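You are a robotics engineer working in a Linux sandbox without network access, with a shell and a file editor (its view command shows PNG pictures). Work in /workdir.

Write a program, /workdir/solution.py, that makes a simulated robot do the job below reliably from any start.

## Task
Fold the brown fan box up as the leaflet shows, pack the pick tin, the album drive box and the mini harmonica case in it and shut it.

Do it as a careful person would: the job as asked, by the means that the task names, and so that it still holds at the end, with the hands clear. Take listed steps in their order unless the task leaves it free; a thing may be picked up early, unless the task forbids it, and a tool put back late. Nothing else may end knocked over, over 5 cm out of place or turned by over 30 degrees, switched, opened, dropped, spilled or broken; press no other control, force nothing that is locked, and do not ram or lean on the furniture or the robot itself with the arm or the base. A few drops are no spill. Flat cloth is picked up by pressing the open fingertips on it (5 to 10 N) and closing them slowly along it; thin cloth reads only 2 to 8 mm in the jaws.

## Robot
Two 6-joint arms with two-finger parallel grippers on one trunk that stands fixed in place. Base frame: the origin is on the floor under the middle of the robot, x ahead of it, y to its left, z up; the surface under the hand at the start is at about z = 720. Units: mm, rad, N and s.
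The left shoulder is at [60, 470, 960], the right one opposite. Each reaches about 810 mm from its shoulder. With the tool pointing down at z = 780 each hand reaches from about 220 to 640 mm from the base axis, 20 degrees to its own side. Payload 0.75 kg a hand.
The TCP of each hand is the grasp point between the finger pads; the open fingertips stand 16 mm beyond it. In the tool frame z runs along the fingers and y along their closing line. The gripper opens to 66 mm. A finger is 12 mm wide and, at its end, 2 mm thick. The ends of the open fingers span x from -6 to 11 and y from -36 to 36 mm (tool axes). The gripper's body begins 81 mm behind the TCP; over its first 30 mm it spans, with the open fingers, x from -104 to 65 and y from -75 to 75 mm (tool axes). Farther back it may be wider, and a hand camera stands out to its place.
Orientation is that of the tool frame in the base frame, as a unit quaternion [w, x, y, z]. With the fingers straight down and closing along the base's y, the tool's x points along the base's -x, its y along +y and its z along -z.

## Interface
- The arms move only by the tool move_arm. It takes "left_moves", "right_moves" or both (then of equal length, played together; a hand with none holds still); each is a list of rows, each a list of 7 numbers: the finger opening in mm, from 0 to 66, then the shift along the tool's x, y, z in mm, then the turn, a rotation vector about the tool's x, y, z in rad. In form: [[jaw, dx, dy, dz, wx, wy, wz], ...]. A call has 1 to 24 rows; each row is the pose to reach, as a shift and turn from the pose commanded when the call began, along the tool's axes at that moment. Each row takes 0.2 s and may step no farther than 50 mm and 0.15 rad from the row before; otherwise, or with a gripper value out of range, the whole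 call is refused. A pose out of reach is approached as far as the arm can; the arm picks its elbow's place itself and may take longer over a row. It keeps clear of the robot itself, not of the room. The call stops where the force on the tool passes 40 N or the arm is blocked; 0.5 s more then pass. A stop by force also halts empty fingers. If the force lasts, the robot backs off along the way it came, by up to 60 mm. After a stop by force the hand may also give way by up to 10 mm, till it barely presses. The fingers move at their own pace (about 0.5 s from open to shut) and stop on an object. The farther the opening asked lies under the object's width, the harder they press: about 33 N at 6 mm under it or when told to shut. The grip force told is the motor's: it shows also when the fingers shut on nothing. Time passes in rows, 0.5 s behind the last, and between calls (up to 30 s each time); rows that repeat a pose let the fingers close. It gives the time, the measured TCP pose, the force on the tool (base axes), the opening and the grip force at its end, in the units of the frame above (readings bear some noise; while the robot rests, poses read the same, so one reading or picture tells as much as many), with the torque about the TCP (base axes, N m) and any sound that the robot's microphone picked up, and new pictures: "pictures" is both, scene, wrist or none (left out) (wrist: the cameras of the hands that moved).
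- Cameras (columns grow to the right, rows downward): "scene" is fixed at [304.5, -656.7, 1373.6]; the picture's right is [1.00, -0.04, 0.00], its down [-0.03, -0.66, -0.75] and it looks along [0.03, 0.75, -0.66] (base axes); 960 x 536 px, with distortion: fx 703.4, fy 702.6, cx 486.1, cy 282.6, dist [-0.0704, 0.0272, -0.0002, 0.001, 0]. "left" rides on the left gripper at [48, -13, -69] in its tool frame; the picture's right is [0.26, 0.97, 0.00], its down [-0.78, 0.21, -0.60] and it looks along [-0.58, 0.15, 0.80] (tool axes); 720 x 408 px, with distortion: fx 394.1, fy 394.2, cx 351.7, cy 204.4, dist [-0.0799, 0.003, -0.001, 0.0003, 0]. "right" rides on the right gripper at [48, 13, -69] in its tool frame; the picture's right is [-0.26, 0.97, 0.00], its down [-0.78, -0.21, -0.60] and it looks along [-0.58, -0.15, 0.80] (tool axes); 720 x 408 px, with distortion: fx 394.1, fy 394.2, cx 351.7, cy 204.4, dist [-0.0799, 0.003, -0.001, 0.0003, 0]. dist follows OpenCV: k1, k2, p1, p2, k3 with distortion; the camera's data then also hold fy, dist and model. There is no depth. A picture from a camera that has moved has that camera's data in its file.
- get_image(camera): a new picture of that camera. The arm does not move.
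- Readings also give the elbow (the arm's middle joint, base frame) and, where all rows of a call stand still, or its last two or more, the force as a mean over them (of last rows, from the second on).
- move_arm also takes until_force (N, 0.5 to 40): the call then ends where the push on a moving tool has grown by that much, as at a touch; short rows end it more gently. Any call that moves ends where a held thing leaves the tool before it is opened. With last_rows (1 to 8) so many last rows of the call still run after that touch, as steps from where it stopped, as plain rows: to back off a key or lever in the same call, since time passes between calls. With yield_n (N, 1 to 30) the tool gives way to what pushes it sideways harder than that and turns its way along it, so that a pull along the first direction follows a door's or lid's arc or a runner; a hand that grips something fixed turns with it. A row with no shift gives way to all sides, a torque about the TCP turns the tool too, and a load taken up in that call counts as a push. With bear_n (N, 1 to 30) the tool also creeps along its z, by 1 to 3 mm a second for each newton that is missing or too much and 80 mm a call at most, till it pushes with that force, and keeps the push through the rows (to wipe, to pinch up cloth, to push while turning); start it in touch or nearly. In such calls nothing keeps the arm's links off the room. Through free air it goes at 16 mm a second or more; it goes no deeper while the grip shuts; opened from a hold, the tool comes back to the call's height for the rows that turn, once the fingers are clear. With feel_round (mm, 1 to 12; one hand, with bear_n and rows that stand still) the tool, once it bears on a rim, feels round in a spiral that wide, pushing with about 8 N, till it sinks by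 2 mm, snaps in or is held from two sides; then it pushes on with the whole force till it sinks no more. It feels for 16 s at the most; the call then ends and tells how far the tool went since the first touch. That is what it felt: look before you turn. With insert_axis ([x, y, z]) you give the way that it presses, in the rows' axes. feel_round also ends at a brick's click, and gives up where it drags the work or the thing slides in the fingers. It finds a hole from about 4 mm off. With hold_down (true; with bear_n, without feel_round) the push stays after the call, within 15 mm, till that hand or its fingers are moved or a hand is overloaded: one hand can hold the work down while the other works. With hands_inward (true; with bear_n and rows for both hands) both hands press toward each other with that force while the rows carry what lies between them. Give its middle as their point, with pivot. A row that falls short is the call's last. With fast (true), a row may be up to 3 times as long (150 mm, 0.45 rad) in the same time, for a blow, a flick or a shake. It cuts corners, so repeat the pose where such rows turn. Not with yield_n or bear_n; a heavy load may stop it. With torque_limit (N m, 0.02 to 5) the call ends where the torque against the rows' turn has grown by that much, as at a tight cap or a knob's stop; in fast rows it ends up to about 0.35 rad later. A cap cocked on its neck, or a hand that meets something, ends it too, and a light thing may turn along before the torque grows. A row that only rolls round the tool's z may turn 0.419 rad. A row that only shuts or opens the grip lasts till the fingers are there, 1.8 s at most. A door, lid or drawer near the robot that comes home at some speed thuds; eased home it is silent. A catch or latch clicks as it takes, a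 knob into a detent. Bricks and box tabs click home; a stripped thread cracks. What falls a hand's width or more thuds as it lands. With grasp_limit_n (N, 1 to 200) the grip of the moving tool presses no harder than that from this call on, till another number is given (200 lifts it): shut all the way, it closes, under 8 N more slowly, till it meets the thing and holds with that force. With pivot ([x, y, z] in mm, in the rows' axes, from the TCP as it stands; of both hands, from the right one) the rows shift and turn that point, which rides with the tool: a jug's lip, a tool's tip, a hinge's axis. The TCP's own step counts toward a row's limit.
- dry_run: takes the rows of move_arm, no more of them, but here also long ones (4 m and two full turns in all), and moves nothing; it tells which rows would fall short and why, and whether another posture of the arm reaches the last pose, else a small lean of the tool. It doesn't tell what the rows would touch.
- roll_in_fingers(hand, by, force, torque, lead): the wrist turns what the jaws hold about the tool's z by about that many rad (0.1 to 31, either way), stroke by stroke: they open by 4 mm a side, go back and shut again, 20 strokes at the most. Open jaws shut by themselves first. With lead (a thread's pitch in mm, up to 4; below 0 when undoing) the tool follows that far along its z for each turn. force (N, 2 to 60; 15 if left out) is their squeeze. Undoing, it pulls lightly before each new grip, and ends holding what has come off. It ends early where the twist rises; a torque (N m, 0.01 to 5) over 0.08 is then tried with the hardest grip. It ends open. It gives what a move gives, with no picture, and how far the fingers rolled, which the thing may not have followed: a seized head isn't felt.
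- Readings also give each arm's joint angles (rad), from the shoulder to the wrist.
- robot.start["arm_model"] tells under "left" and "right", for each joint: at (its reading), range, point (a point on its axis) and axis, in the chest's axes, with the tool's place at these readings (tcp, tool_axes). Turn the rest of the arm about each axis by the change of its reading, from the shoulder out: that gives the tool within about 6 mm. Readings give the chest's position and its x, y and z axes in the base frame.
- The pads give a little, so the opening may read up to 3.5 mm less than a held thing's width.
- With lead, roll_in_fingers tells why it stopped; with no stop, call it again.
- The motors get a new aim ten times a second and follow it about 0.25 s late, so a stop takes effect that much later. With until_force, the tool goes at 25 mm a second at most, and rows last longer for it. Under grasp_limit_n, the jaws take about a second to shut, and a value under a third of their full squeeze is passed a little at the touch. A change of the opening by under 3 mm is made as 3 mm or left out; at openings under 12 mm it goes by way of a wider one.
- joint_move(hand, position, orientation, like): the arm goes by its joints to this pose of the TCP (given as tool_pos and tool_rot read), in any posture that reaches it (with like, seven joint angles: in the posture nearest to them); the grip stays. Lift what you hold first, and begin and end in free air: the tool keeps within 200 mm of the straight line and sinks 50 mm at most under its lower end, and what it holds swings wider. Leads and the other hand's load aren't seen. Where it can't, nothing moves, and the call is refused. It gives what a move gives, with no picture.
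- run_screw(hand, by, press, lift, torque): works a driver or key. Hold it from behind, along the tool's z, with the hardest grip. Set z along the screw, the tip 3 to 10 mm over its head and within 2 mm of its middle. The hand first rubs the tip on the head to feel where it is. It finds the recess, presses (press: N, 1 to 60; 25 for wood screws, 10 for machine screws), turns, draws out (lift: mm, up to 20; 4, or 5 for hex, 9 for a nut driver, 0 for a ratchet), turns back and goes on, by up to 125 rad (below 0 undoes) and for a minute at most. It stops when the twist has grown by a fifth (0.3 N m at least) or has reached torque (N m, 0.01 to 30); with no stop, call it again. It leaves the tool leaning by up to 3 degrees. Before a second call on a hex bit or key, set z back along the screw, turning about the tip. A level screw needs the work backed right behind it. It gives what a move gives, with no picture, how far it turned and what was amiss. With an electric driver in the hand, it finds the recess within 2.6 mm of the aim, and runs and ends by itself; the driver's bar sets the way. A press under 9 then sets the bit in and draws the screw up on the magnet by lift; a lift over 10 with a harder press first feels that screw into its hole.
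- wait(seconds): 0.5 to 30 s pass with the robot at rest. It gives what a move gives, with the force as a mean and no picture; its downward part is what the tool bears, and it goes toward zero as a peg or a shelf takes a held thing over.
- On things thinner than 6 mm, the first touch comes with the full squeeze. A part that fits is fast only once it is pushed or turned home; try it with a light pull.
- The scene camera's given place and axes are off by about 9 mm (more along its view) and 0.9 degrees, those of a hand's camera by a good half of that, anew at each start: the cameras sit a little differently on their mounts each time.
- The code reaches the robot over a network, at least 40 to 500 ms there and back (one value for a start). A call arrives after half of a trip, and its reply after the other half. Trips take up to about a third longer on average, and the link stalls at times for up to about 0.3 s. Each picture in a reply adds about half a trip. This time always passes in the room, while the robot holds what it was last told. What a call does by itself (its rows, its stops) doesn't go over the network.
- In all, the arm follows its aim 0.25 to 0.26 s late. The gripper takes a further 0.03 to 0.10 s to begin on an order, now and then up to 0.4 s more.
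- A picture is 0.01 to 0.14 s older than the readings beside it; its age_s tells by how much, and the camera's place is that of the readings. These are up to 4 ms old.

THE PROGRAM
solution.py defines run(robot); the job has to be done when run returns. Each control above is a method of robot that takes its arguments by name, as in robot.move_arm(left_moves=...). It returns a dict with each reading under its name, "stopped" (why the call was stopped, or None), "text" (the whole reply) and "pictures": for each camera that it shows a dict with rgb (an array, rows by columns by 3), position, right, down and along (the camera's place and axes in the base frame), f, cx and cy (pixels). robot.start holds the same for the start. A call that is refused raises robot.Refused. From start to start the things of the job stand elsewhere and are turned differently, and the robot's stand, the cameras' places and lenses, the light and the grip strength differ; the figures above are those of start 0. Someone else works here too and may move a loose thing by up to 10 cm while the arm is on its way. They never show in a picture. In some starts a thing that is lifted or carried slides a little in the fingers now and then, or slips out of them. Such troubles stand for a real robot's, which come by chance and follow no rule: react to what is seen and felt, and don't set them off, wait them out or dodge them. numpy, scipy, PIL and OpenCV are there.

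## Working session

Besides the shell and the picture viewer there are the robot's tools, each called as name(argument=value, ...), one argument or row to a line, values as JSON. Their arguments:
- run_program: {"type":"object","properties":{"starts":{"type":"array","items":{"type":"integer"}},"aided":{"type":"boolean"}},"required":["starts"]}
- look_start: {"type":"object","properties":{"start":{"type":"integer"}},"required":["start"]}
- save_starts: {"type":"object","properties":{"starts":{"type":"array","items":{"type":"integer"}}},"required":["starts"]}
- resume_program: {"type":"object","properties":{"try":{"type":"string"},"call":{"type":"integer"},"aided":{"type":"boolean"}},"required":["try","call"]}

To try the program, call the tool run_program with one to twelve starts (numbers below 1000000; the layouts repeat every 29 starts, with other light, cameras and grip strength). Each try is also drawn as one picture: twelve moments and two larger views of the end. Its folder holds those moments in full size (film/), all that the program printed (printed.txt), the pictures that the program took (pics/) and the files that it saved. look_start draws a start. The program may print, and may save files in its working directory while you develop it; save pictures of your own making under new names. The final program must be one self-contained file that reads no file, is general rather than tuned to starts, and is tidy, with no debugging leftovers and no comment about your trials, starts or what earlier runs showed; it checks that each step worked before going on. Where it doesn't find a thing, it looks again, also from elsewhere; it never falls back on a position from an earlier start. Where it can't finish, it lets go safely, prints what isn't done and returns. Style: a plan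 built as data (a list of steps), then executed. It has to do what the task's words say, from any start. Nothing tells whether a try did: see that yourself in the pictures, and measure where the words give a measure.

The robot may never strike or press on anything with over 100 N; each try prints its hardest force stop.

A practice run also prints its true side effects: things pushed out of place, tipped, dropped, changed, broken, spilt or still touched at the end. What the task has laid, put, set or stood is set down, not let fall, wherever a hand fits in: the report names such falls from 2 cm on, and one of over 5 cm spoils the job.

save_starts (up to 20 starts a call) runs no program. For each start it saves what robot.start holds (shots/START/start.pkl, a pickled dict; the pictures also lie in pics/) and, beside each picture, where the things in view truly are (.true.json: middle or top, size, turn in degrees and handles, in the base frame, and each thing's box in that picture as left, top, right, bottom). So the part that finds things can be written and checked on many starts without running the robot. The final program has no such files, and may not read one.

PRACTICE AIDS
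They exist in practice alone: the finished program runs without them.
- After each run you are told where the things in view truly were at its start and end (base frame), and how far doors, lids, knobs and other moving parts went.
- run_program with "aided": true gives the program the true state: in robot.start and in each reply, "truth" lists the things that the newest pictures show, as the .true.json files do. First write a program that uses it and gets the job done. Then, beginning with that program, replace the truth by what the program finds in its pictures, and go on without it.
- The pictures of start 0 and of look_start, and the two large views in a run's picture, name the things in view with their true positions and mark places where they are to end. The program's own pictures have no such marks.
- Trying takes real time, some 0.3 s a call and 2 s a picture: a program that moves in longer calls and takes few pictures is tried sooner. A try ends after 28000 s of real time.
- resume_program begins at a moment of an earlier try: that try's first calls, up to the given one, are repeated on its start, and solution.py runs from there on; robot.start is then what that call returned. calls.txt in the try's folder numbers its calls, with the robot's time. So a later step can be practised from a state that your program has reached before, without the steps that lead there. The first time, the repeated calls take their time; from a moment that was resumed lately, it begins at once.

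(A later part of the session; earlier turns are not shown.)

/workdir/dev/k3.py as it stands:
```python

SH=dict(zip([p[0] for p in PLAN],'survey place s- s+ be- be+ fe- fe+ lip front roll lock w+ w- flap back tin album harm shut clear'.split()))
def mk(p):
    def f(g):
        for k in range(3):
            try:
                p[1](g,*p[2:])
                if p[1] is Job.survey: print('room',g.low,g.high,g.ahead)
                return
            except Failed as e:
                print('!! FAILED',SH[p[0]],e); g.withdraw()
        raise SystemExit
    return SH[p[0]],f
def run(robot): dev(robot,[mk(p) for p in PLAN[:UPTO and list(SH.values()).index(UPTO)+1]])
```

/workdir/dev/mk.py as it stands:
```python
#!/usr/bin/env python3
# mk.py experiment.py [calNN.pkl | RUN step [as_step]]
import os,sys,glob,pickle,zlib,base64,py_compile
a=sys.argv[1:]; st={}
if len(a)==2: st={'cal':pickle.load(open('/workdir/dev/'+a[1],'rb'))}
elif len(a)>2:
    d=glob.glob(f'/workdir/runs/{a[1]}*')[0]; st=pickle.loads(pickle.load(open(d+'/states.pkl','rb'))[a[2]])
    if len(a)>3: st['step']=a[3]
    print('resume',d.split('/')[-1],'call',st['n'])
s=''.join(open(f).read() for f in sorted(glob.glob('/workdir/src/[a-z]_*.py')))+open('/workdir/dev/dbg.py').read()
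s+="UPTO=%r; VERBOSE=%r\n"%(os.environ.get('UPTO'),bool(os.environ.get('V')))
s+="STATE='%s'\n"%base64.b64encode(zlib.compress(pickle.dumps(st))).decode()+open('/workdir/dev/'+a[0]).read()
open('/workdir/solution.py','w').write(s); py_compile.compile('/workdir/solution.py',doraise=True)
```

```bash
cd /workdir && sed -n 1,360p src/e_job.py
```

```text
# --------------------------------------------------------------- the steps

PARK = vec(0.2, -0.3, 1.9, 0, 1.4, 0.2)
OTHER = {"left": "right", "right": "left"}
INWARD = {"left": -1, "right": 1}       # along the box's y, from a hand's side toward the other's
HOLD = 14.0
EDGE_PUSH = 8.0
DRAG = 3.0
TURNING_SPOTS = [vec(s * x, y, 0) for x, y in ((111, -93), (110, 0), (111, 92), (100, 195), (45, -146)) for s in (1, -1)]
NEAR_SIDE_X, WORK_X = 392.0, 368.0
FRONT_ROOM = 200.0
FROM_ASIDE = {"lean": (-10, 0), "camera": -EX}
PACK_LEAN, ROW_END = 12.0, 64.0
BODY = np.array([(x, y, -97) for x in (-110, 60) for y in (-75, 75)] + [(0, -36, 0), (0, 36, 0)])


def tool(lean, camera):
    """Tool axes: the hand leans by (x, y) degrees from straight down and has its camera on the given side."""
    z = -vec(*np.tan(np.radians(lean)), 1)
    return aim(z, np.cross(z, camera))


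def raised(T, height):
    return pose(p=EZ * height) @ T


def clear_of_shelf(tip):
    """Whether the hand keeps off the shelf on which the arms stand."""
    corners = apply(tip, BODY)
    return bool(np.all((corners[:, 0] > 190) | (corners[:, 2] > 860)))


def wrapped(angle):
    return (angle + np.pi) % (2 * np.pi) - np.pi


def yaw_of(T):
    return np.arctan2(T[1, 0], T[0, 0])


class Job(Rig):
    def __init__(self, robot):
        super().__init__(robot)
        self.held, self.last_seen = set(), {}

    def way(self, point, axes, jaw=0, push=(0, 0, 0), pace=25.0, press=0.0):
        """A waypoint given in the box frame."""
        B = self.known.box()
        return Way(B @ pose(axes, point), jaw, B[:3, :3] @ np.asarray(push, float), pace, press)

    def local(self, hand):
        """Where the fingertips are in the box frame."""
        return (inverse(self.known.box()) @ self.tip(hand))[:3, 3]

    def within_reach(self, hand, tip):
        """A pose in free air, drawn toward the shoulder as far as the reach asks for."""
        back = unit((shoulder(hand) - tip[:3, 3]) * (1, 1, 0))
        for shift in range(0, 80, 6):
            if self.known.joints(hand, pose(p=back * shift) @ tip, REACH - 3) is not None:
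                return pose(p=back * shift) @ tip
        raise Failed(f"the {hand} hand cannot get to {np.round(tip[:3, 3])}")

    def rise(self, hand, height=120.0):
        """Lift a hand clear; one that holds the card goes back along its fingers."""
        at = self.goal(hand)
        way_up = at[:3, 2] / at[2, 2] if hand in self.held else EZ
        self.held.discard(hand)
        now = at[2, 3] - TABLE
        if now < height - 5:
            stages = [pose(p=way_up * (z - now)) @ at for z in (now + 6, 62, height) if z > now]
            self.move(**{hand: [Way(at)] + [Way(self.within_reach(hand, stage)) for stage in stages]})

    def fly(self, hand, tip, height=120.0):
        """Go to above a pose, over everything."""
        self.rise(hand, min(height, 120))
        self.swing(hand, self.known.joints(hand, self.within_reach(hand, raised(tip, max(0, TABLE + height - tip[2, 3])))))

    def park(self, hand):
        if np.abs(self.arms[hand].q - PARK).max() > 0.05:
            self.rise(hand)
            self.swing(hand, PARK)

    def slant(self, hand, point, axes, least):
        """The least lean at which the hand reaches a point of the box; axes gives the tool's axes for a lean."""
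        for lean in range(least, 46, 2):
            if self.known.joints(hand, self.way(point, axes(lean)).tip, REACH - 8) is not None:
                return lean
        raise Failed(f"the {hand} hand cannot reach the box where it lies")

    def hold(self, hand, y, camera=None):
        """Hold the card down at a spot on its middle line with the shut fingers, the hand leaning to its own side."""
        def axes(lean):
            return tool((0, -INWARD[hand] * lean), EY * INWARD[hand]) if camera is None else tool((40 - 1.5 * lean, -lean), camera)

        R = axes(self.slant(hand, (0, y, 0), axes, 30))
        self.park(OTHER[hand])
        self.fly(hand, self.way((0, y, 0), R).tip)
        self.move(**{hand: [self.way((0, y, 14), R)] + [self.way((0, y, 4), R, pace=4, press=HOLD * u) for u in (0, 0.6, 1)]})
        self.held.add(hand)

    def work(self, hand, ways, pictures="none", **options):
        """Move a hand while the other, if it holds the card, takes up part of its push."""
        rows = {hand: self.steps(hand, ways)}
        holder = OTHER[hand]
        if holder in self.held:
            rows[holder] = [(self.arms[holder].q, 0, vec(*(-0.7 * push[:2]), 0, HOLD)) for _, _, push in rows[hand]]
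        self.play(rows, pictures, **options)

    # ---- looking

    def viewpoint(self, hand, target, distance, lean=(0, 22), camera=None):
        """A pose from which the hand's camera sees target just past the fingertips, or None.
        The lean's y counts toward the hand's own side; it is raised where the reach asks for that."""
        for more in (0, 8, 16, 24):
            R = tool((lean[0], -INWARD[hand] * (lean[1] + more)), EY * INWARD[hand] if camera is None else camera)
            tip = pose(R, target + R @ unit(self.known.camera_at_tip[hand][:3, 3]) * distance)
            if self.known.joints(hand, tip, REACH - 8) is not None and clear_of_shelf(tip):
                return tip
        return None

    def snap(self, hand, tip=None, cameras="wrist"):
        """Pictures with the jaws open, from a pose or from where the hand is."""
        if tip is not None:
            self.fly(hand, tip, tip[2, 3] - TABLE)
        self.move(cameras, **{hand: [Way(self.goal(hand), 66)]})
        return [Picture(self.reply, camera) for camera in (hand, "scene") if camera in self.reply["pictures"]]

    def look(self, hand, spot, distance=170.0, cameras="wrist", **stance):
        """Find the box again, looking down on a spot of it; from farther and with the other hand if need be."""
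        self.known.loosen_box(4, 2)
        for eye, farther in ((hand, 0), (hand, 130), (OTHER[hand], 130)):
            if OTHER[eye] not in self.held or eye != hand:
                self.park(OTHER[eye])
            tip = self.viewpoint(eye, apply(self.known.box(), (*spot, 0)), distance + farther, **stance)
            if tip is None:
                continue
            pictures = self.snap(eye, tip, "both" if farther else cameras)
            if self.known.see(pictures[0]):
                for picture in pictures[1:]:
                    self.known.see(picture)
                return pictures
            if self.known.find(pictures, 135, 40):
                return pictures
        raise Failed("the box is not to be seen")

    def survey(self):
        """Find the blank and the free table round it."""
        for hand in HANDS:
            self.swing(hand, PARK)
        self.known, pictures = Estimate(), [Picture(self.robot.get_image(camera="scene"), "scene")]
        for hand, x, y in (("right", 340, -90), ("right", 440, -60), ("left", 340, 250), ("left", 450, 220)):
            if hand == "left":
                self.park("right")
            pictures += self.snap(hand, self.viewpoint(hand, vec(x, y, TABLE), 350))
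        self.known.x[:2] = 380, 150
        if not self.known.find(pictures, 225, 180):
            raise Failed("the flat box is not to be seen")
        pictures += self.calibrate("left")
        self.low, self.high, self.ahead = self.known.room(pictures)
        self.flat_y = self.low + FRONT_ROOM
        self.roll_y = min(self.flat_y, max(self.low + 98, 20))
        self.lid_y = max(self.low + 90, min(self.high - 400, -20))
        self.pack_y = max(self.lid_y, min(self.high - 340, -60))

    def calibrate(self, hand):
        """Look at the flat blank in several postures, to learn how the arm and its camera truly sit."""
        self.park(OTHER[hand])
        inward, pictures = EY * INWARD[hand], []
        ends = sorted((vec(0, 130, 0), vec(0, -105, 0)), key=lambda end: apply(self.known.box(), end) @ inward)
        for end, x, distance, lean, camera in (
                (0, -60, 130, (0, 25), inward), (1, 50, 150, (-15, 30), inward + EX), (0, 70, 110, (10, 18), inward),
                (0, 0, 190, (0, 25), -EX), (1, -40, 150, (12, 12), inward - EX), (0, 70, 130, (-5, 5), -EX)):
            tip = self.viewpoint(hand, apply(self.known.box(), ends[end]) + EX * x, distance, lean, camera)
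            if tip is not None:
                pictures += self.snap(hand, tip)
                if not self.known.see(pictures[-1], 45, 10):
                    self.known.find(pictures[-1:], 135, 40)
        for y in (56, 110, 0, 160, -50, 200):
            tip = self.viewpoint(hand, apply(self.known.box(), (0, y, 0)) + inward * 25, 60)
            if tip is not None:
                pictures += self.snap(hand, tip)
                fingers = fit_fingers(pictures)
                if fingers is not None:
                    self.known.camera_at_tip[hand] = fingers
                    return pictures
        raise Failed(f"the {hand} fingers are not to be seen over the card")

    # ---- bringing the blank into place

    def middle_for(self, yaw, wish):
        """The place nearest to wish at which the middle of the blank, turned by yaw, leaves it free."""
        corners = (np.concatenate(SLABS) - BLANK_MIDDLE) @ rot_z(yaw).T
        low, high = self.low + 8 - corners[:, 1].min(), self.high - 8 - corners[:, 1].max()
        y = np.clip(wish[1], low, high) if low < high else (low + high) / 2
        return vec(min(wish[0], self.ahead - 12 - corners[:, 0].max()), y, TABLE)

    def pressing(self, hand, path):
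        """Poses of the shut fingers on the card at these points, as upright as the reach allows; or None."""
        for lean in (10, 18, 26, 34):
            R = tool((-8, -INWARD[hand] * lean), EY * INWARD[hand])
            tips = [pose(R, (*point[:2], TABLE + CARD + 5.5 * sind(lean))) for point in path]
            if all(self.known.joints(hand, tip, REACH - 12) is not None and clear_of_shelf(tip) for tip in tips):
                return tips
        return None

    def slide(self, **paths):
        """Slide the card under the shut fingers of one hand or both, which go through these poses."""
        ways = {}
        for hand, tips in paths.items():
            pulls = [unit((b - a)[:3, 3] + 1e-6 * EX) * DRAG for a, b in zip(tips, tips[1:])]
            ways[hand] = ([Way(raised(tips[0], 12), 0), Way(tips[0], 0, pace=5), Way(tips[0], 0, press=5)],
                          [Way(tip, 0, pull, 40, 5) for tip, pull in zip(tips, pulls[:1] + pulls)]
                          + [Way(tips[-1], 0, pulls[-1], press=5)] * 2 + [Way(tips[-1], 0, press=5), Way(tips[-1], 0)],
                          [Way(raised(tips[-1], 80), 0)])
        for hand in paths:
            self.fly(hand, ways[hand][0][0].tip, 80)
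        for part in range(3):
            self.move(**{hand: ways[hand][part] for hand in paths})

    def shove(self, hand, spot, shift):
        """Slide the card by a spot of it."""
        first = apply(self.known.box(), spot)
        tips = self.pressing(hand, np.linspace(first, first + (*shift, 0), 2 + int(np.linalg.norm(shift) / 10)))
        if tips is None:
            raise Failed(f"the {hand} hand cannot reach the box")
        self.park(OTHER[hand])
        self.slide(**{hand: tips})
        self.known.x[:2] += shift
        self.known.loosen_box(8, 5)

    def plan_stroke(self, stroke, wish):
        """The blank's poses as it turns by stroke and nears wish, and the best paths of two fingertips on it."""
        yaw, middle = self.known.x[2], apply(self.known.box(), BLANK_MIDDLE)
        goal = self.middle_for(yaw + stroke, wish)
        u = np.linspace(0, 1, 2 + int((abs(stroke) * 150 + np.linalg.norm(goal - middle)) / 11))
        middles = np.array([self.middle_for(yaw + stroke * v, middle + (goal - middle) * v) for v in u])
        middles += np.outer(np.clip(1 - 3 * u, 0, 1), middle - middles[0])
        boxes = [pose(rot_z(yaw + stroke * v), place) @ pose(p=-BLANK_MIDDLE) for v, place in zip(u, middles)]
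        paths = [np.array([apply(B, spot) for B in boxes]) for spot in TURNING_SPOTS]
        pairs = [((left - right)[:, 1].min(), i, k) for i, left in enumerate(paths) for k, right in enumerate(paths)]
        tips = {hand: [self.pressing(hand, path) for path in paths] for hand in HANDS}
        for apart, i, k in sorted(pairs, reverse=True):
            if apart > 150 and tips["left"][i] and tips["right"][k]:
                return boxes[-1], tips["left"][i], tips["right"][k]
        return None

    def place_blank(self):
        """Turn the blank, under two fingertips, till its lid points to the left."""
        wish = vec(NEAR_SIDE_X, self.flat_y + BLANK_MIDDLE[1])
        shift = (self.middle_for(self.known.x[2], wish) - apply(self.known.box(), BLANK_MIDDLE))[:2]
        if np.linalg.norm(shift) > 40:
            self.shove("left", BLANK_MIDDLE, shift)
            self.look("left", BLANK_MIDDLE[:2], 250)
        self.calibrate("right")
        for _ in range(10):
            yaw = wrapped(self.known.x[2])
            off = apply(self.known.box(), BLANK_MIDDLE) - self.middle_for(0, wish)
            if abs(yaw) < np.radians(3) and np.abs(off).max() < 7:
                return
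            for most in np.radians((70, 55, 40, 25)):
                plan = self.plan_stroke(np.clip(-yaw, -most, most), wish)
                if plan:
                    break
            else:
                raise Failed("the hands cannot turn the blank where it lies")
            self.park("right")
            self.slide(left=plan[1], right=plan[2])
            self.known.x[:3] = *plan[0][:2, 3], yaw_of(plan[0])
            self.known.loosen_box(10, 8)
            self.look("left", BLANK_MIDDLE[:2], 250, "both")
        raise Failed("the blank would not turn")

    # ---- folding

    def bring(self, x, y, locked=False):
        """Have the box lie square with its floor's middle at a place."""
        for _ in range(4):
            shift = (x, y) - self.known.x[:2]
            if np.abs(shift).max() < (9 if locked else 14) and abs(wrapped(self.known.x[2])) < np.radians(6 if locked else 180):
                return
            hand = "left" if self.known.x[1] > -20 else "right"
            if locked:
                self.carry(x, y)
            else:
                self.shove(hand, vec(0, 15, 0), shift)
            self.look(hand, (0, 20), 230)
        raise Failed("the box would not slide")

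    def ready(self, hand, holder_y, spot, camera=None):
        """Have the other hand hold the card, and know where it lies under this one."""
        for _ in range(4):
            if OTHER[hand] in self.held and np.linalg.norm(self.local(OTHER[hand]) - (0, holder_y, 4)) < 14:
                return
            self.hold(OTHER[hand], holder_y, camera)
            self.look(hand, spot)
        raise Failed("the box will not keep still")

    def check(self, hand, spot, crease, hoped, least, **stance):
        """Look at a crease that has just been worked."""
        self.known.expect(crease, hoped, 25)
        for distance in (170, 260):
            self.look(hand, spot, distance, **stance)
            if self.known.doubt(crease) < 12:
                break
        if self.known.angle(crease) < least:
            raise Failed(f"the {crease} stands at {self.known.angle(crease):.0f} degrees")

    def lift_edge(self, hand, crease, hinge, out, width, axes, spring, press=0.0):
        """Turn a flat panel up by pressing the outer finger's pad against its edge; once it stands off
        the table, get the finger lower behind it and fold it over. spring is the crease's resistance at the edge."""
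        across, first = axes[:, 1] * np.sign(axes[:, 1] @ out), 46
        corner = 5 * abs(axes[2, 0])
        inward = unit((self.known.box()[:3, 3] - shoulder(hand))[:2]) @ (self.known.box()[:3, :3] @ out)[:2]
        down = 4.5 + 2.5 * inward

        def at(x, z, push=(0, 0, 0), down=0.0, pace=5.0):
            return self.way(hinge + out * x + EZ * (z + corner) - across * 33, axes, 66, push, pace, down)

        def arc(angle, push, bend, below=0.0, radius=width, pace=8.0):
            spoke = out * cosd(angle) + EZ * sind(angle)
            ahead = EZ * cosd(angle) - out * sind(angle)
            return at(radius * cosd(angle), radius * sind(angle) - below, ahead * bend - spoke * push, pace=pace)

        self.fly(hand, at(width + 4, 0).tip)
        for _ in range(4 if self.known.angle(crease) < 9 else 0):
            self.work(hand, [at(width + 4, 7, pace=25), at(width + 4, 0, pace=3), at(width + 4, 0, down=down)])
            self.work(hand, [at(width, 0, -out * EDGE_PUSH * u, down) for u in (0.25, 0.5, 0.7, 0.7)])
            hinge = hinge + out * np.clip((self.local(hand) + across * 33 - hinge) @ out - width, -2, 4)
            self.work(hand, [at(width, 0, -out * EDGE_PUSH * u, down) for u in (0.85, 1, 1)] + [at(width, 0, -out * EDGE_PUSH, 1)]
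                      + [arc(a, EDGE_PUSH, min(spring, a / 16)) for a in (2.5, 5, 8, 11, 14, 18, 23, *range(28, first + 1, 6))])
            caught = (self.local(hand) + across * 33 - hinge) @ out > width * cosd(first) - 14
            self.work(hand, [arc(first, 0, 0), arc(first - 15, 0, 0, radius=width + 12, pace=15), at(width + 8, 12, pace=15)])
            if caught:
                break
        self.work(hand, [at(width + 8, 12, pace=25), at(width + 6, 2), *[at(width + 6, 2)] * 2])
        self.work(hand, [at(width - 2, 2, -out * 5 * u) for u in (0.4, 0.8, 1)]
                  + [arc(a, 5, min(spring, a / 16), 9) for a in (18, 24, 30, 36, 42, 48)]
                  + [arc(48 + 42 * u, 5 * (1 - u), spring, 9 + 3 * u) for u in np.arange(1, 7) / 6])
        if press:
            radius = width - 14
            self.work(hand, [arc(a, 0, spring * 1.2, -2, radius) for a in range(100, 141, 10)])
            for _ in range(8):
                spoke = self.local(hand) + across * 33 - hinge - EZ * (corner + 3)
                reached = np.degrees(np.arctan2(spoke[2], spoke @ out))
                radius += 0.5 * np.clip(width - 10 - np.hypot(spoke[2], spoke @ out), -6, 3)
                self.work(hand, [arc(np.clip(reached + 6, 140, 164), 0, press, -3, radius)] * 3)
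            self.work(hand, [arc(a, 0, 0, 0, width - 10 + (164 - a) * 0.25, 15) for a in range(144, 60, -20)])
        self.rise(hand)

    def lift_sideways(self, hand, crease, hinge, width, spring, press):
        s, e = np.sign(hinge[0]), -INWARD[hand]

        def axes(lean):
            return tool((7 * s + 2, lean * e), -EY * e)

        lean = self.slant(hand, hinge + EX * s * (width - 21), axes, 22)
        self.lift_edge(hand, crease, hinge, EX * s, width, axes(lean), spring, press)
```

```bash
cd /workdir && sed -n 361,700p src/e_job.py; cat dev/dbg.py
```

```text
    def fold_side(self, mark):
        s = int(mark + "1")
        self.bring(NEAR_SIDE_X if s < 0 else WORK_X, self.flat_y)
        hand = "left" if self.flat_y > 0 else "right"
        e = -INWARD[hand]
        self.ready(hand, -35 * e, (0, 70 * e))
        self.lift_sideways(hand, "side" + mark, vec(86.5 * s, 12 * e, 0), 48, 3.3, 12)
        for end in ("front", "back"):
            self.known.expect(f"{end} ear{mark}", -40, 20)
        self.check(hand, (0, 70 * e), "side" + mark, 93, 86)

    def fold_ear(self, end, mark):
        """Sweep an ear round with the outer finger, whose touching face is kept upright."""
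        hand = "left" if end == "back" else "right"
        s, e, crease, upto = int(mark + "1"), -INWARD[hand], f"{end} ear{mark}", 150

        def at(x, y, z, jaw, lean=3, push=(0, 0), pace=10):
            R = tool((lean * s, slant * e), -EY * e)
            across = R[:, 1] * np.sign(R[0, 1] * s)
            return self.way(vec(x * s, y * e, z) - across * jaw / 2, R, jaw, (push[0] * s, push[1] * e, 0), pace)

        def swept(angle, radius=38.0, bend=1.0):
            ahead = -vec(cosd(angle), sind(angle))
            x, y = vec(88, 66) + radius * vec(-sind(angle), cosd(angle)) + (0, 5 * sind(angle))
            return at(x, y, 11, np.interp(angle, (60, 105), (44, 24)), np.interp(angle, (60, 105, 150), (3, -13, -17)), ahead * bend * 1.2)

        self.bring(WORK_X, self.flat_y)
        self.ready(hand, -35 if end == "back" else 20, (0, 70 * e))
        slant = self.slant(hand, vec(96 * s, 66 * e, 10), lambda lean: tool((3 * s, lean * e), -EY * e), 20)
        ways = [at(128, 72, 62, 60, pace=25), at(128, 72, 11, 60, pace=12), at(118, 92, 11, 56, push=(-0.8, 0.5)), at(104, 102, 11, 50, push=(-1, 0))]
        if self.known.angle(crease) > 20:
            ways = [at(116, 100, 62, 20, pace=25), at(116, 100, 11, 20, pace=12)]
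        self.fly(hand, ways[0].tip)
        self.work(hand, ways + [swept(angle) for angle in range(0, 61, 15)])
        self.work(hand, [swept(angle) for angle in range(75, upto + 1, 15)] + [swept(upto)] * 12)
        self.work(hand, [swept(angle, bend=0) for angle in range(upto - 20, 50, -20)])
        if end == "front":
            self.work(hand, [at(55, 92, 62, 44, pace=20), at(104, 44, 62, 56, pace=25), at(104, 44, 35, 56, pace=15),
                             at(86.5, 44, 35, 56, push=(-1.5, 0), pace=6), at(86.5, 44, 35, 56, push=(-1.5, 0))])
            self.work(hand, [at(100, 44, 35, 56)])
        self.rise(hand)
        self.known.expect("side" + mark, self.known.angle("side" + mark), 10)
        self.check(hand, (50 * s, 75 * e), crease, 85, 65)

    def across_front(self, y, z, lean, jaw, finger, push=(0, 0), pace=10.0, down=0.0):
        """A waypoint for the right hand closing across the front wall; (y, z) is the place of the outer
        (finger -1) or the inner (1) fingertip."""
        middle = vec(0, y, z) - finger * jaw / 2 * vec(0, cosd(lean), sind(lean))
        return self.way(middle, tool((0, -lean), -EX), jaw, (0, *push), pace, down)

    def lip_front(self):
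        """Bend the inner wall up off the table, by the outer finger's pad against its edge."""
        def at(y, z, push=(0, 0), pace=5.0, down=0.0):
            return self.across_front(y + off, z, 8, 66, -1, push, pace, down)

        def arc(angle):
            spoke, ahead = vec(-cosd(angle), sind(angle)), vec(sind(angle), cosd(angle))
            return at(*(vec(-122, 0) + 48 * spoke), ahead * min(4, angle / 9) - spoke * 9, 8)

        off = 0.0
        self.bring(WORK_X, self.flat_y)
        self.ready("right", 20, (0, -70))
        self.fly("right", at(-175, 0).tip)
        self.work("right", [at(-175, 7, pace=25), at(-175, 0, pace=3), at(-175, 0, down=1.5)])
        self.work("right", [at(-170, 0, (push, 0), down=1.5) for push in (1.5, 3, 4.5, 4.5)])
        off = np.clip(self.local("right")[1] - 33 + 170, -2.5, 4)
        self.work("right", [at(-170, 0, (push, 0), down=1.5) for push in (6, 7.5, 9, 9)] + [at(-170, 0, (9, 0), down=1)]
                  + [arc(a) for a in (2.5, 5, 8, 11, 14, 18, 23, 28, 34, 40, 45, 50, 50, 50)])
        self.work("right", [at(-157, 35), at(-178, 34, pace=15), at(-178, 70, pace=20)])
        self.known.expect("top", 2, 3)
        self.check("right", (0, -110), "inner", 19, 9, **FROM_ASIDE)

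    def raise_front(self):
        """Push the inner wall up, lift the front wall by the fold at its end, then get under it and stand it up."""
        def at(y, z, push=(0, 0), pace=10.0):
            return self.across_front(y, z, 28, 66, -1, push, pace)

        def arc(angle, radius, bend, squeeze=0.0):
            spoke, ahead = vec(-cosd(angle), sind(angle)), vec(sind(angle), cosd(angle))
            return at(*(vec(-69, 0) + radius * spoke), ahead * bend - spoke * squeeze, 8)

        self.ready("right", 20, (0, -70))
        self.fly("right", at(-182, 0).tip)
        self.work("right", [at(-182, 14, pace=25), at(-178, 2), arc(2, 92, 1), arc(8, 88, 1.3), arc(16, 83, 1.5), arc(23, 77, 2)])
        self.work("right", [at(-135, 18, (1, 0)), at(-128, 6, (2, 0)), at(-124, 2, (4, 0)), at(-124, 2, (6, 0))]
                  + [arc(a, 55, min(4, a / 4), 6) for a in (5, 9, 14, 20, 27, 34, 41, 48, 48, 48)])
        self.work("right", [arc(46, 56, 0), arc(25, 62, 0), at(-130, 4), at(-118, 4, (1, 0))]
                  + [arc(a, r, 3.5) for a, r in ((14, 45), (25, 42), (40, 41), (55, 41), (70, 41), (84, 41))])
        self.work("right", [arc(84, 41, 3.5)] * 5 + [at(-85, 45, pace=15), at(-125, 60, pace=15), at(-150, 100, pace=25)])
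        self.known.expect("inner", 22, 5)
        self.check("right", (0, -90), "front", 45, 33, **FROM_ASIDE)

    def roll_front(self):
        def inner(y, z, lean, jaw, push=(0, 0), pace=8.0):
            return self.across_front(y, z, lean, jaw, 1, push, pace)

        def over(angle):
            spoke, ahead = vec(sind(angle), cosd(angle)), vec(cosd(angle), -sind(angle))
            return inner(*(vec(-69, 49.1) + 36 * spoke - 1.1 * ahead), 28 - angle / 11, 45, 5.3 * ahead)

        def outer(z, lean, jaw, push, pace=5.0):
            return self.across_front(-70 + (48 - z) * min(0, sind(lean)), z, lean, jaw, -1, push, pace)

        self.bring(WORK_X, self.roll_y)
        self.ready("right", 20, (0, -70))
        self.fly("right", inner(-150, 110, 28, 45).tip)
        self.work("right", [inner(-150, 110, 28, 45, pace=25), inner(-150, 62, 28, 45, pace=20), inner(-125, 66, 28, 45, (1, 0), 12),
                            inner(-98, 80, 28, 45, (2, 0)), inner(-75, 85, 28, 45, (3, 0))])
        self.work("right", [over(a) for a in range(0, 91, 15)], kneading=True)
        self.work("right", [outer(27, 10, 41, (2, -7)), outer(21, 3, 36, (2, -9))], kneading=True)
        self.work("right", [outer(14, -3, 35, (2, -12)), outer(4, -3, 35, (2, -18))] + [outer(4, -3, 35, (2, -18))] * 2, kneading=True)
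        self.work("right", [outer(8, -3, 35, (2, 0))] * 2, kneading=True)
        self.work("right", [outer(8, -3, 20, (2, 0))] * 3, kneading=True)
        self.work("right", [self.across_front(-65, 7, -3, 0, 0)] * 4, kneading=True)
        self.work("right", [self.across_front(-65, 6, -3, 0, 0, (-6, -3))], kneading=True)
        self.work("right", [inner(-61, 4, -3, jaw, (-7, -6)) for jaw in (12, 16, 20, 20, 20, 20)], kneading=True)
        self.work("right", [self.across_front(-65, 4, 0, 24, 0), self.across_front(-65, 30, 3, 30, 0),
                            self.across_front(-65, 66, 8, 30, 0, pace=20)])
        self.arms["right"].find_command(self.reply)
        self.known.expect("top", 82, 3)
        self.known.expect("inner", 98, 3)
        self.check("right", (0, -30), "front", 90, 80)
        self.known.lock({"front": 89.5, "top": 84, "inner": 95, "front ear+": 90, "front ear-": 90, "side+": 90, "side-": 90})

    def press_down(self, x, y, force):
        """Press on the box at the height of its rim with the ends of the shut fingers."""
        R = tool((0, -2), EY)
        self.fly("right", self.way((x, y, 0), R).tip)
        self.move(right=[self.way((x, y, 72), R), self.way((x, y, 51), R, pace=5)]
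                  + [self.way((x, y, 50), R, push=-EZ * force * u) for u in (0.3, 0.7, 1, 1, 1, 0)])

    def lock_front(self):
        """Unless the tabs have clicked into the floor, press on the front wall's top till they do."""
        for x in (0, 35, -35):
            if self.clicks < 2:
                self.press_down(x, -64, 15)
                self.look("right", (0, -30))

    def pinch_front(self, z):
        self.park("left")
        self.fly("right", self.across_front(-65, z, 2, 36, 0).tip)
        self.move(right=[self.across_front(-65, height, 2, 32, 0, pace=15) for height in (62, 62, z)])
        self.move(right=[self.across_front(-65, z, 2, 0, 0)] * 3)

    def let_go_front(self, z):
        self.move(right=[self.across_front(-65, z, 2, 30, 0)] * 3)
        self.rise("right")

    def carry(self, x, y):
        """Slide the box by its front wall."""
        self.pinch_front(27)
        self.known.x[:3] = x, y, 0
        self.move(right=[self.across_front(-65, 28, 2, 0, 0)] + [self.across_front(-65, 27, 2, 0, 0)] * 2)
        self.let_go_front(27)

    def crease_wing(self, mark):
        s = int(mark + "1")
        self.bring(WORK_X + 6, self.lid_y, True)
        self.ready("left", 145, (0, 260), -EX)
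        self.lift_sideways("left", "wing" + mark, vec(82 * s, 198, 0), 40.5, 3.5, 10)
        self.check("left", (-30 * s, 270), "wing" + mark, 100, 86)

    def crease_flap(self):
        self.ready("left", 145, (0, 260), -EX)
        self.lift_edge("left", "flap", vec(0, 245.4, 0), EY, 39.6, tool((0, 12), -EX), 4.3)
        self.check("left", (0, 270), "flap", 45, 33)

    def behind_lid(self, point, lean, push=(0, 0), pace=12.0):
        """A waypoint (y, z) for the shut left fingers, the hand leaning back from the lid."""
        return self.way((0, *point), tool((0, lean), -EY), 0, (0, *push), pace)

    def on_lid(self, back, lid, along, lean, push=0.0, pace=12.0):
        """The same for a place on the lid's outside, with the two creases at these angles."""
        spoke, normal = vec(cosd(back + lid), sind(back + lid)), vec(-sind(back + lid), cosd(back + lid))
        hinge = vec(69 + 48 * cosd(back), 1.2 + 48 * sind(back))
        return self.behind_lid(hinge + spoke * along - normal * (1.2 + 5 * abs(normal @ (cosd(lean), -sind(lean)))),
                               lean, normal * push, pace)

    def under_lid(self, corner, slope, push=0.0, pace=12.0):
        """The same with the lid's far edge at corner and the lid at that slope, resting on the fingers."""
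        along = vec(cosd(max(slope, 63)), sind(max(slope, 63)))
        normal = vec(-along[1], along[0])
        return self.behind_lid(corner - along * 30 - normal * 6, 40, vec(-sind(slope), cosd(slope)) * push, pace)

    def raise_back(self):
        def pinch(tilt):
            way = self.across_front(-65, 14, 2, 0, 0, pace=15)
            B = self.known.box()
            way.tip = B @ about(vec(0, -70, 0), EX, tilt) @ inverse(B) @ way.tip
            return way

        def lifted(back, lid, push=1.3):
            corner = vec(69, 1) + 48 * vec(cosd(back), sind(back)) + 128.4 * vec(cosd(back + lid), sind(back + lid))
            return self.under_lid(corner, back + lid, push)

        self.bring(WORK_X + 6, self.lid_y, True)
        self.pinch_front(14)
        self.move(right=[pinch(tilt) for tilt in range(4, 21, 4)])
        self.fly("left", self.under_lid(vec(266, 180), 20).tip)
        self.move(left=[self.under_lid(vec(236, 104), 20, pace=20), self.under_lid(vec(225, 100), 20, pace=6)])
        self.move(right=[pinch(tilt) for tilt in range(16, -1, -4)], left=[lifted(24, 12, 0.6)])
        self.move(left=[lifted(back, 14 + back / 20) for back in range(30, 91, 10)])
        self.move(left=[lifted(90, 30, 1.8)] * 25)
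        self.move(left=[lifted(back, 8, 0) for back in (80, 65, 50, 35)] + [self.under_lid(vec(266, 180), 20, pace=20)])
        self.let_go_front(14)
        self.known.expect("lid", 10, 8)
        self.known.expect("flap", self.known.angle("flap"), 6)
        self.check("right", (0, 0), "back", 42, 25)

    # ---- packing

    def contents(self):
        """Look into the box. Gives the items that lie in it, with their corners in the box frame."""
        inside = {}
        for name, item in self.known.find_items(self.look("right", (0, -10))[0]).items():
            self.last_seen[name] = item
            corners = apply(inverse(self.known.box()) @ item.pose,
                            [(a * item.length / 2, b * item.width / 2, 0) for a in (-1, 1) for b in (-1, 1)])
            if np.abs(corners[:, :2].mean(0)).max() < 69:
                inside[name] = corners
        return inside

    def grip(self, item):
        """The fingertips' pose for taking an item across its width, leaning sideways no more than need be."""
        for way_round in (1, -1):
            ahead, across = item.pose[:3, :2].T * way_round
            for side in sorted(range(-20, 21, 4), key=abs):
                tip = pose(tool(across[:2] * side - ahead[:2] * PACK_LEAN, ahead),
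                           item.pose[:3, 3] + EZ * (5 + (item.width + 10) / 2 * abs(sind(side))))
                if self.known.joints("right", tip, REACH - 4) is not None and clear_of_shelf(tip):
                    return tip
        raise Failed("the item lies out of reach")

    def hover(self, name):
        """Go over where an item was last seen, and follow it if it has moved. Gives it once it is between the fingers."""
        for _ in range(4):
            if name not in self.last_seen:
                break
            aimed = self.last_seen.pop(name)
            item = self.known.find_items(self.snap("right", raised(self.grip(aimed), 85))[0]).get(name)
            if item:
                self.last_seen[name] = item
                if np.linalg.norm((item.pose - aimed.pose)[:3, 3]) < 12:
                    return item
        return None

    def seek(self, name):
        """Find an item, from as many places as it takes, and end over it."""
        spots = [(x, self.low + y, distance) for y, distance in ((-40, 240), (-110, 200), (40, 220)) for x in (380, 490, 290)]
        for x, y, distance in spots:
            item = self.hover(name)
            if item:
                return item
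            tip = self.viewpoint("right", vec(x, y, TABLE), distance, (0, 14))
            if tip is not None:
                self.last_seen.update(self.known.find_items(self.snap("right", tip)[0]))
        raise Failed(f"the {name} is not to be seen")

    def slot(self, item, others):
        """Where in the box the fingers have room to put an item: its x, and the height of what it will lie on."""
        xs = np.arange(ROW_END - item.width / 2, item.width / 2 - ROW_END - 5, -1)
        gaps = np.min([xs * 0 + 8] + [np.maximum(c[:, 0].min() - xs, xs - c[:, 0].max()) - item.width / 2 for c in others], 0)
        return (xs[gaps.argmax()], CARD) if gaps.max() > 2 else (0, CARD + 21)

    def pack(self, name):
        def stowed(corners):
            return np.abs(corners[:, 0]).max() < 76 and corners[:, 1].min() > -54

        self.bring(WORK_X + 6, self.pack_y, True)
        inside = self.contents()
        if name not in inside or not stowed(inside.pop(name)):
            item = self.seek(name)
            self.take(item, *self.slot(item, inside.values()))
            inside = self.contents()
            if name not in inside or not stowed(inside[name]):
                raise Failed(f"the {name} does not lie in the box as it should")

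    def take(self, item, x, floor):
        """Lift an item over the front wall and set it down in the box."""
        tip, R = self.grip(item), tool((0, -PACK_LEAN), EY)
        depth, jaw = tip[2, 3] - item.pose[2, 3], min(item.width + 18, 66)

        def over(z, jaw=0, pace=25.0, y=4):
            return self.way((x, y, depth + z), R, jaw, pace=pace)

        self.move(right=[Way(raised(tip, 45), jaw), Way(raised(tip, 24), jaw), Way(tip, jaw, pace=8), Way(tip, jaw)])
        self.play({"right": self.steps("right", [Way(tip, 0)] * 7)}, grasp_limit_n=20)
        if not -6 < self.reply["right_width"] - item.width < 4:
            raise Failed("the fingers missed the item")
        self.move(right=[Way(raised(tip, 8), pace=6), Way(raised(tip, 72)), over(74)])
        self.move(right=[over(floor + 26, pace=15)])
        x += np.clip(x - self.local("right")[0], -3, 3)
        self.move(right=[over(floor - 1, pace=6), over(floor - 1)])
        self.move(right=[over(floor - 1, item.width + 5)] * 4)
        self.move(right=[over(30, item.width + 5, 10, 2), over(110, item.width + 5, y=-10)])

    # ---- shutting

    def before_flap(self, point, push=(0, 0), pace=8.0):
        return self.way((0, *point), tool((0, -40), -EX), 0, (0, *push), pace)

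    def shut(self):
        self.bring(WORK_X + 6, self.pack_y, True)
        self.fly("right", self.before_flap((-90, 36)).tip)
        self.move(right=[self.before_flap((-90, 38), pace=25), self.before_flap((-73, 38))])
        self.fly("left", self.behind_lid((250, 140), 50).tip)
        self.move(left=[self.on_lid(42, 3, 112, 55, 0, 25)] + [self.on_lid(a, 10, 115 - (a - 50) / 3, 55 - (a - 50) / 4, 1.3) for a in (55, 65, 75, 85)])
        self.move(left=[self.on_lid(90, lid, 100 - (lid - 15), 45, 2) for lid in (15, 25, 35, 42)])
        self.move(left=[self.on_lid(90, lid, 73 + (lid - 42) / 3, 42, 2.5, 8) for lid in (48, 54, 60, 64, 64)])
        self.move(right=[self.before_flap(point, pace=15) for point in ((-100, 55), (-98, 82), (-86, 82))])
        self.move(right=[self.before_flap(point, (force, 0), 5)
                         for point, force in (((-81, 76), 1), ((-75, 70), 2), ((-66, 65), 3), ((-55, 62), 4), ((-55, 62), 4))])
        self.move(left=[self.on_lid(90, lid, 81, 42, 4, 4) for lid in (68, 72, 75, 77, 77)])
        self.move(right=[self.before_flap((-65, 64)), self.before_flap((-100, 82), pace=20), self.before_flap((-140, 120), pace=25)])
        self.move(left=[self.on_lid(90, lid, 81, 42, force, 4) for lid, force in ((81, 3), (85, 2), (85, 2), (85, 0))]
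                  + [self.behind_lid((0, 120), 42, pace=25)])
        for crease, angle in (("back", 88), ("flap", 86), ("back ear+", 90), ("back ear-", 90)):
            self.known.expect(crease, angle, 2)
        self.check("right", (0, 0), "lid", 88, 76, **FROM_ASIDE)
        self.press_down(0, -58, 8)
        self.check("right", (0, 0), "lid", 92, 86, **FROM_ASIDE)

    def withdraw(self):
        """Let go of what the fingers hold, and bring both hands clear."""
        for hand in reversed(HANDS):
            try:
                if self.arms[hand].jaw < self.reply[hand + "_width"] - 3:
                    self.move(**{hand: [Way(self.goal(hand), min(self.reply[hand + "_width"] + 12, 66))] * 4})
                self.held.add(hand)
                self.rise(hand)
            except Failed:
                pass
            self.swing(hand, PARK)



import pickle,base64,zlib,traceback
np.set_printoptions(precision=1,suppress=True,linewidth=200)
NAMES={'right side':'side+','left side':'side-','front wall':'front','wall top':'top','inner wall':'inner','back wall':'back','lid':'lid','lid flap':'flap','right lid wing':'wing+','left lid wing':'wing-','right front ear':'front ear+','left front ear':'front ear-','right back ear':'back ear+','left back ear':'back ear-'}
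SHORT={n:n.replace('front ear','fe').replace('back ear','be').replace('side','s').replace('wing','w') for n in NAMES.values()}
def truth(r):
    T={}
    for x in r.get('truth') or []: T.setdefault(x['name'].replace('brown fan box ',''),x)
    return T
def angles(r): return {NAMES[k]:v['now'] for k,v in truth(r).items() if k in NAMES}
def true_box(r):
    T=truth(r); a=[];b=[]
    for k,p,key in (('brown fan box',(0,0),'centre'),('right side',(86.5,0),'pivot'),('left side',(-86.5,0),'pivot'),('front wall',(0,-69),'pivot'),('back wall',(0,69),'pivot')):
        if k in T: a.append(p); b.append(T[k][key][:2])
    if len(a)<2: return None
    a=np.array(a)@[1,1j]; b=np.array(b)@[1,1j]; w=np.sum((b-b.mean())*np.conj(a-a.mean())); w/=abs(w); c=b.mean()-w*a.mean()
    return pose(rot_z(np.angle(w)),[c.real,c.imag,TABLE])
class Tap:
    """Counts calls, prints what truly happened, keeps a log."""
    def __init__(s,robot,n=0): s.r=robot; s.start=robot.start; s.Refused=robot.Refused; s.n=n; s.job=None; s.log=[]; s.seen={}; s.quiet=False
    def __getattr__(s,name):
        def f(**k):
            r=getattr(s.r,name)(**k)
            if name=='dry_run': return r
            s.n+=1; g=s.job; hs=[h for h in HANDS if h+'_moves' in k or k.get('hand')==h]
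            s.log.append(dict(n=s.n,name=name,hs=hs,r={a:b for a,b in r.items() if a!='pictures'},arms={h:dict(a.__dict__) for h,a in g.arms.items()},known=(g.known.x.copy(),g.known.camera_at_tip)))
            an=angles(r); ch=' '.join(f'{SHORT[n]}={v:.0f}' for n,v in an.items() if abs(v-s.seen.get(n,0))>1.2); s.seen.update({n:v for n,v in an.items() if abs(v-s.seen.get(n,0))>1.2})
            B=inverse(g.known.box()); out=''
            for h in hs:
                if h in getattr(g,'held',{}) and len(hs)>1: continue
                a=B@g.known.tip(h,read_joints(r,h)); b=B@g.goal(h); out+=f" {h[0]} {a[:3,3].round().astype(int)} e{(a-b)[:3,3].round().astype(int)} F{np.round(B[:3,:3]@r[h+'_ft_force']).astype(int)} w{r[h+'_width']:.0f}"
            TB=true_box(r); d=''
            if TB is not None:
                D=B@TB; t=truth(r).get('brown fan box',{}).get('tilt',0)
                if np.abs(D[:2,3]).max()>9 or abs(yaw_of(D))>0.03 or t: d=f' box{D[:2,3].round().astype(int)} {np.degrees(yaw_of(D)):.0f}'+(f' tilt {t}' if t else '')
            for n,v in truth(r).items():
                if n in ITEMS or n=='merchandise tray':
                    c=vec(*v['centre']); o=s.seen.setdefault('@'+n,c)
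                    if np.abs(c-o).max()>2.5: s.seen['@'+n]=c; ch+=f" {n[:3]}->{(apply(inverse(TB),c) if TB is not None else c).round().astype(int)} y{v['yaw']:.0f}"+(f" t{v['tilt']}" if v['tilt'] else '')
            extra=[l for l in r.get('text','').split('\n') if any(w in l for w in('sound','hear','click','short','clear of','thud'))]
            if (name=='move_arm' and not s.quiet) or ch or extra or r.get('stopped'): print(f'{s.n}{out} | {ch}{d}',*extra,r.get('stopped') or '')
            return r
        return f
def dev(robot,plan,cls=None):
    """plan: list of (name, function(job))."""
    st=pickle.loads(zlib.decompress(base64.b64decode(STATE)))
    tap=Tap(robot,st.get('n',0)); g=(cls or Job)(tap); tap.job=g; first=0
    if 'cal' in st:
        g.known.x,g.known.spread,g.known.camera_at_tip=st['cal']; tap.G=g.known.box()@inverse(true_box(robot.start))
    elif 'known' in st:
        g.known.__dict__.update(st['known']); g.__dict__.update(st['job']); tap.G=st['G']; tap.seen=st['seen']
        for h in HANDS: g.arms[h].__dict__.update(st['arms'][h])
        first=[p[0] for p in plan].index(st['step'])
    else: tap.G=np.eye(4)
    states={}; spy(g); tap.quiet=True
    import sys,io; out=sys.stdout; sys.stdout=buf=io.StringIO()
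    def snap(name): states[name]=pickle.dumps(dict(n=tap.n,step=name,known=g.known.__dict__,arms={h:a.__dict__ for h,a in g.arms.items()},G=tap.G,seen=tap.seen,job={k:v for k,v in g.__dict__.items() if k not in('robot','reply','known','arms','last_seen')}))
    try:
        for name,f in plan[first:]:
            snap(name); print('==',name,'@',tap.n); f(g)
        snap('end'); print('== end @',tap.n)
    except SystemExit: print('!! gave up')
    except Exception: print('!!',traceback.format_exc()[-500:].replace('\n','\n!! '))
    print(*[f'{SHORT[n]}={v:.0f}' for n,v in tap.seen.items() if n in SHORT])
    sys.stdout=out; open('full.txt','w').write(buf.getvalue()); L=buf.getvalue().split('\n')
    print('\n'.join([l[:170] for l in L if VERBOSE or l.startswith(('!!','room','== end')) or 'Error' in l or 'stopped' in l or 'thud' in l]+L[-2:-1]*(not VERBOSE)))
    pickle.dump(states,open('states.pkl','wb')); pickle.dump(KEPT,open('kept.pkl','wb')); pickle.dump(tap.log,open('log.pkl','wb'))
KEPT=[]; VERBOSE=False
def spy(g):
    """Print how each picture fits."""
    if hasattr(Estimate,"spied"): return
    see=Estimate.see; Estimate.spied=True
    def f(K,p,*a):
        KEPT.append(dict(locked=set(K.locked),x=K.x.copy(),spread=K.spread.copy(),tips=dict(K.camera_at_tip),pic={k:v for k,v in vars(p).items() if k not in('smooth','signs')},truth=g.reply.get('truth'),n=g.robot.n))
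        K.note=p.camera[0]+'-'; ok=see(K,p,*a); TB=true_box(g.reply); d=''
        if ok and TB is not None:
            D=inverse(TB)@K.box(); d=f' off{D[:2,3]} {np.degrees(yaw_of(D)):.1f}'
        if ok:
            an=angles(g.reply); d+=''.join(f' {SHORT[n]}={K.angle(n):.0f}±{K.doubt(n):.0f}({an[n]:.0f})' for n in an if abs(K.angle(n)-an[n])>max(3.5,K.doubt(n)*0.6))
        print('   see',K.note,'' if ok else 'NO',d); return ok
    Estimate.see=f
def cheat(g,picture=False):
    if picture or true_box(g.reply) is None: g.reply=g.robot.get_image(camera='scene')
    B=g.robot.G@true_box(g.reply); g.known.x[:3]=B[0,3],B[1,3],yaw_of(B)
    if picture: print('   box',B[:2,3],round(np.degrees(yaw_of(B)),1))
```

```bash
cd /workdir && V=1 UPTO=lock python dev/mk.py k3.py 061_start1 front lip
```

```text
resume 061_start1 call 186
```

resume_program(
  try="061_start1",
  call=186,
  aided=true,
)

```text
start 1: the program ran to its end; ended at 500 s after 55 calls; force stops 0; side effects: none; picture: runs/062_start1/film.png
truly, at the start (base frame, mm): brown fan box middle [326.0, 45.0, 721.0], turned -152.0 degrees; pick tin middle [307.0, -354.0, 732.0], turned -93.0 degrees; brown fan box inside top [327.0, 44.0, 723.0], turned -152.0 degrees; album drive box middle [381.0, -351.0, 733.0], turned -88.0 degrees; mini harmonica case middle [451.0, -349.0, 734.0], turned -84.0 degrees; brown fan box right side middle [228.0, -7.0, 721.0], turned to 0.0 degrees (shut 90.0, open 0.0); brown fan box back wall middle [370.0, -37.0, 721.0], turned to -0.0 degrees (shut 90.0, open 0.0); brown fan box right back ear middle [272.0, -89.0, 721.0], turned to 0.0 degrees (shut 90.0, open 0.0); brown fan box front wall middle [282.0, 127.0, 721.0], turned to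 -0.0 degrees (shut 90.0, open 0.0); brown fan box right front ear middle [183.0, 76.0, 721.0], turned to -0.0 degrees (shut 90.0, open 0.0); merchandise tray middle [379.0, -352.0, 725.0], turned -88.0 degrees; brown fan box wall top middle [269.0, 151.0, 721.0], turned to -0.0 degrees (shut 90.0, open 0.0); brown fan box left side middle [423.0, 97.0, 721.0], turned to 0.0 degrees (shut 90.0, open 0.0); brown fan box inner wall middle [256.0, 175.0, 721.0], turned to 0.0 degrees (shut 90.0, open 0.0); brown fan box lid middle [412.0, -115.0, 721.0], turned to -0.0 degrees (shut 90.0, open 0.0); brown fan box right lid wing middle [325.0, -165.0, 721.0], turned to 0.0 degrees (shut 90.0, open 0.0)
truly, at the end (base frame, mm): brown fan box middle [366.0, -79.0, 721.0], turned -32.0 degrees; pick tin middle [307.0, -354.0, 732.0], turned -93.0 degrees; brown fan box inside top [366.0, -77.0, 723.0], turned -32.0 degrees; album drive box middle [381.0, -352.0, 733.0], turned -88.0 degrees; mini harmonica case middle [451.0, -349.0, 734.0], turned -84.0 degrees; tour t-shirt middle [370.0, 362.0, 757.0], its own corners (two of the hem, then the upper outer ends) [[360.0, 278.0, 722.0], [343.0, 370.0, 722.0], [471.0, 379.0, 721.0], [295.0, 305.0, 721.0]], the middle of its top edge [439.0, 450.0, 727.0], 17% lying open; folded tour t-shirt middle [431.0, -541.0, 772.0], turned -90.0 degrees; folded tour t-shirt middle [427.0, -539.0, 751.0], turned -89.0 degrees; merchandise tray middle [379.0, -352.0, 725.0], turned -88.0 degrees; folded tour t-shirt middle [427.0, -545.0, 730.0], turned -91.0 degrees; brown fan box inner wall middle [307.0, -174.0, 762.0], turned to 81.9 degrees (shut 90.0, open 0.0); brown fan box right front ear middle [379.0, -167.0, 746.0], turned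 to 85.4 degrees (shut 90.0, open 0.0); brown fan box wall top middle [304.0, -179.0, 738.0], turned to 11.4 degrees (shut 90.0, open 0.0); brown fan box lid flap middle [496.0, 133.0, 800.0], turned to 1.2 degrees (shut 90.0, open 0.0); brown fan box left lid wing middle [372.0, 123.0, 766.0], turned to 0.4 degrees (shut 90.0, open 0.0); brown fan box front wall middle [317.0, -157.0, 729.0], turned to 18.1 degrees (shut 90.0, open 0.0)
truly, parts that move: brown fan box right side turns from 90 (shut) to 0 (open) degrees: 0 at the start, 0 to 160.9 on the way, 88.3 at the end; brown fan box back wall turns from 90 (shut) to 0 (open) degrees: -0 at the start, -0.1 to 59.2 on the way, 19.3 at the end; brown fan box right back ear turns from 90 (shut) to 0 (open) degrees: 0 at the start, -78.3 to 152.5 on the way, 84.4 at the end; brown fan box front wall turns from 90 (shut) to 0 (open) degrees: -0 at the start, -0.1 to 90.2 on the way, 18.1 at the end; brown fan box right front ear turns from 90 (shut) to 0 (open) degrees: -0 at the start, -78.3 to 154 on the way, 85.4 at the end; brown fan box wall top turns from 90 (shut) to 0 (open) degrees: -0 at the start, -0.1 to 28.6 on the way, 11.4 at the end; brown fan box left side turns from 90 (shut) to 0 (open) degrees: 0 at the start, 0 to 160.3 on the way, 79 at the end; brown fan box inner wall turns from 90 (shut) to 0 (open) degrees: 0 at the start, 0 to 149 on the way, 81.9 at the end
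 -2 -8] w66 | inner=19 top=7 front=56 fe-=89 fe+=88 s+=90 
198 r [ -1 -42  57] e[-1  2  0] F[-5 -7  3] w66 | front=87 fe+=89 
199 r [   3 -121  116] e[3 0 0] F[ 6  4 -3] w66 | fe+=86 front=43 
   see r80/0/1   off[-2.3 -1.8] -0.8 s+=94±2(90) top=2±3(6)
== roll @ 201
203 r [ -5 -90  74] e[-5  5 -1] F[-5 -4  2] w45 | inner=22 top=9 front=78 fe+=89 
204 r [ -7 -52  39] e[-7  2 -4] F[-6 -2  7] w45 | top=29 inner=76 front=90 fe-=90 
205 r [ -5 -52  16] e[-5  0 -6] F[-5 -6  4] w37 | inner=114 front=85 top=23 
206 r [ -2 -58   2] e[-2 -3 -1] F[2 2 2] w34 | front=88 inner=127 top=19 stopped in row 3 (right hand): the held thing left the tool; the commanded pose is now the measur
208 r [ -2 -57   4] e[-2 -2 -4] F[ -3  -6 -11] w35 | inner=124 
209 r [ -5 -59   3] e[-5  3 -5] F[ 7  7 -7] w28 | inner=132 top=12 
210 r [ -7 -62   2] e[-7  3 -5] F[ 6 10 -8] w27 | inner=134 top=10 
213 r [ -1 -67  62] e[-1 -2 -4] F[ 8  9 -9] w36 | front=49 inner=119 top=2 back=24 fe-=88 fe+=87 box[  5 -16] 2 tilt 24 
214 r [ -6 -60 118] e[-6  5 -2] F[  2   7 -16] w35 | front=12 back=50 inner=121 top=8 lid=3 s+=89 box[  0 -26] 1 tilt 53 
215 r [  0 -31 154] e[ -9 -22 -15] F[-5 -7 -1] w27 | front=5 inner=149 top=16 be-=85 back=59 lid=20 be+=87 s-=79 box[  9 -30] -32 tilt 80 stopped (right hand): the held t
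!! FAILED roll the right arm was stopped: stopped (right hand): the held thing left the tool; the commanded pose is now the measured one
216 r [ -20 -322  319] e[0 0 2] F[6 3 2] w30 | back=14 be-=76 lid=6 be+=84 w+=1 fe-=87 fe+=86 box[-12 -85] -28 tilt 13 
217 l [ 18  94 131] e[ 2 -5 11] F[ 7 -8 -2] w0 | back=17 box[-12 -87] -28 tilt 3 
218 l [-34 500 325] e[1 0 3] F[ 5 -2  2] w0 | inner=82 top=11 front=19 box[-12 -86] -29 tilt 3 
   see r- NO 
   see r30/64/1 NO 
   see r- NO 
   see r52/130/7 NO 
   see s134/26/5   off[ 8.  -9.8] 0.5 be-=93±3(76) back=-0±0(17) lid=-0±0(6) s-=90±2(79) s+=92±1(88)
!! FAILED roll the left hand cannot reach the box where it lies
226 l [-75 165 121] e[ 2 -1  1] F[ 9 -2 -2] w0 | back=18 box[-9  9] -1 tilt 2 
229 r [-1 12  2] e[-1 -3 -2] F[ 0 -2 11] w0 | front=28 box[-9  9] -1 
230 r [-40 101   4] e[2 1 1] F[-1  0 -5] w0 | front=18 box[-50  95] -2 
   see r73/55/13 NO 
   see r24/118/4 NO 
   see r105/75/16 NO 
   see r93/83/15 NO 
   see s169/83/2 NO 
   see l98/110/15 NO 
   see l96/103/12 NO 
   see s164/142/2 NO 
!! FAILED roll the box is not to be seen
!! gave up
s-=79 be-=76 fe-=87 s+=89 be+=84 fe+=86 inner=82 top=11 front=18 back=18 lid=6 w+=1
```

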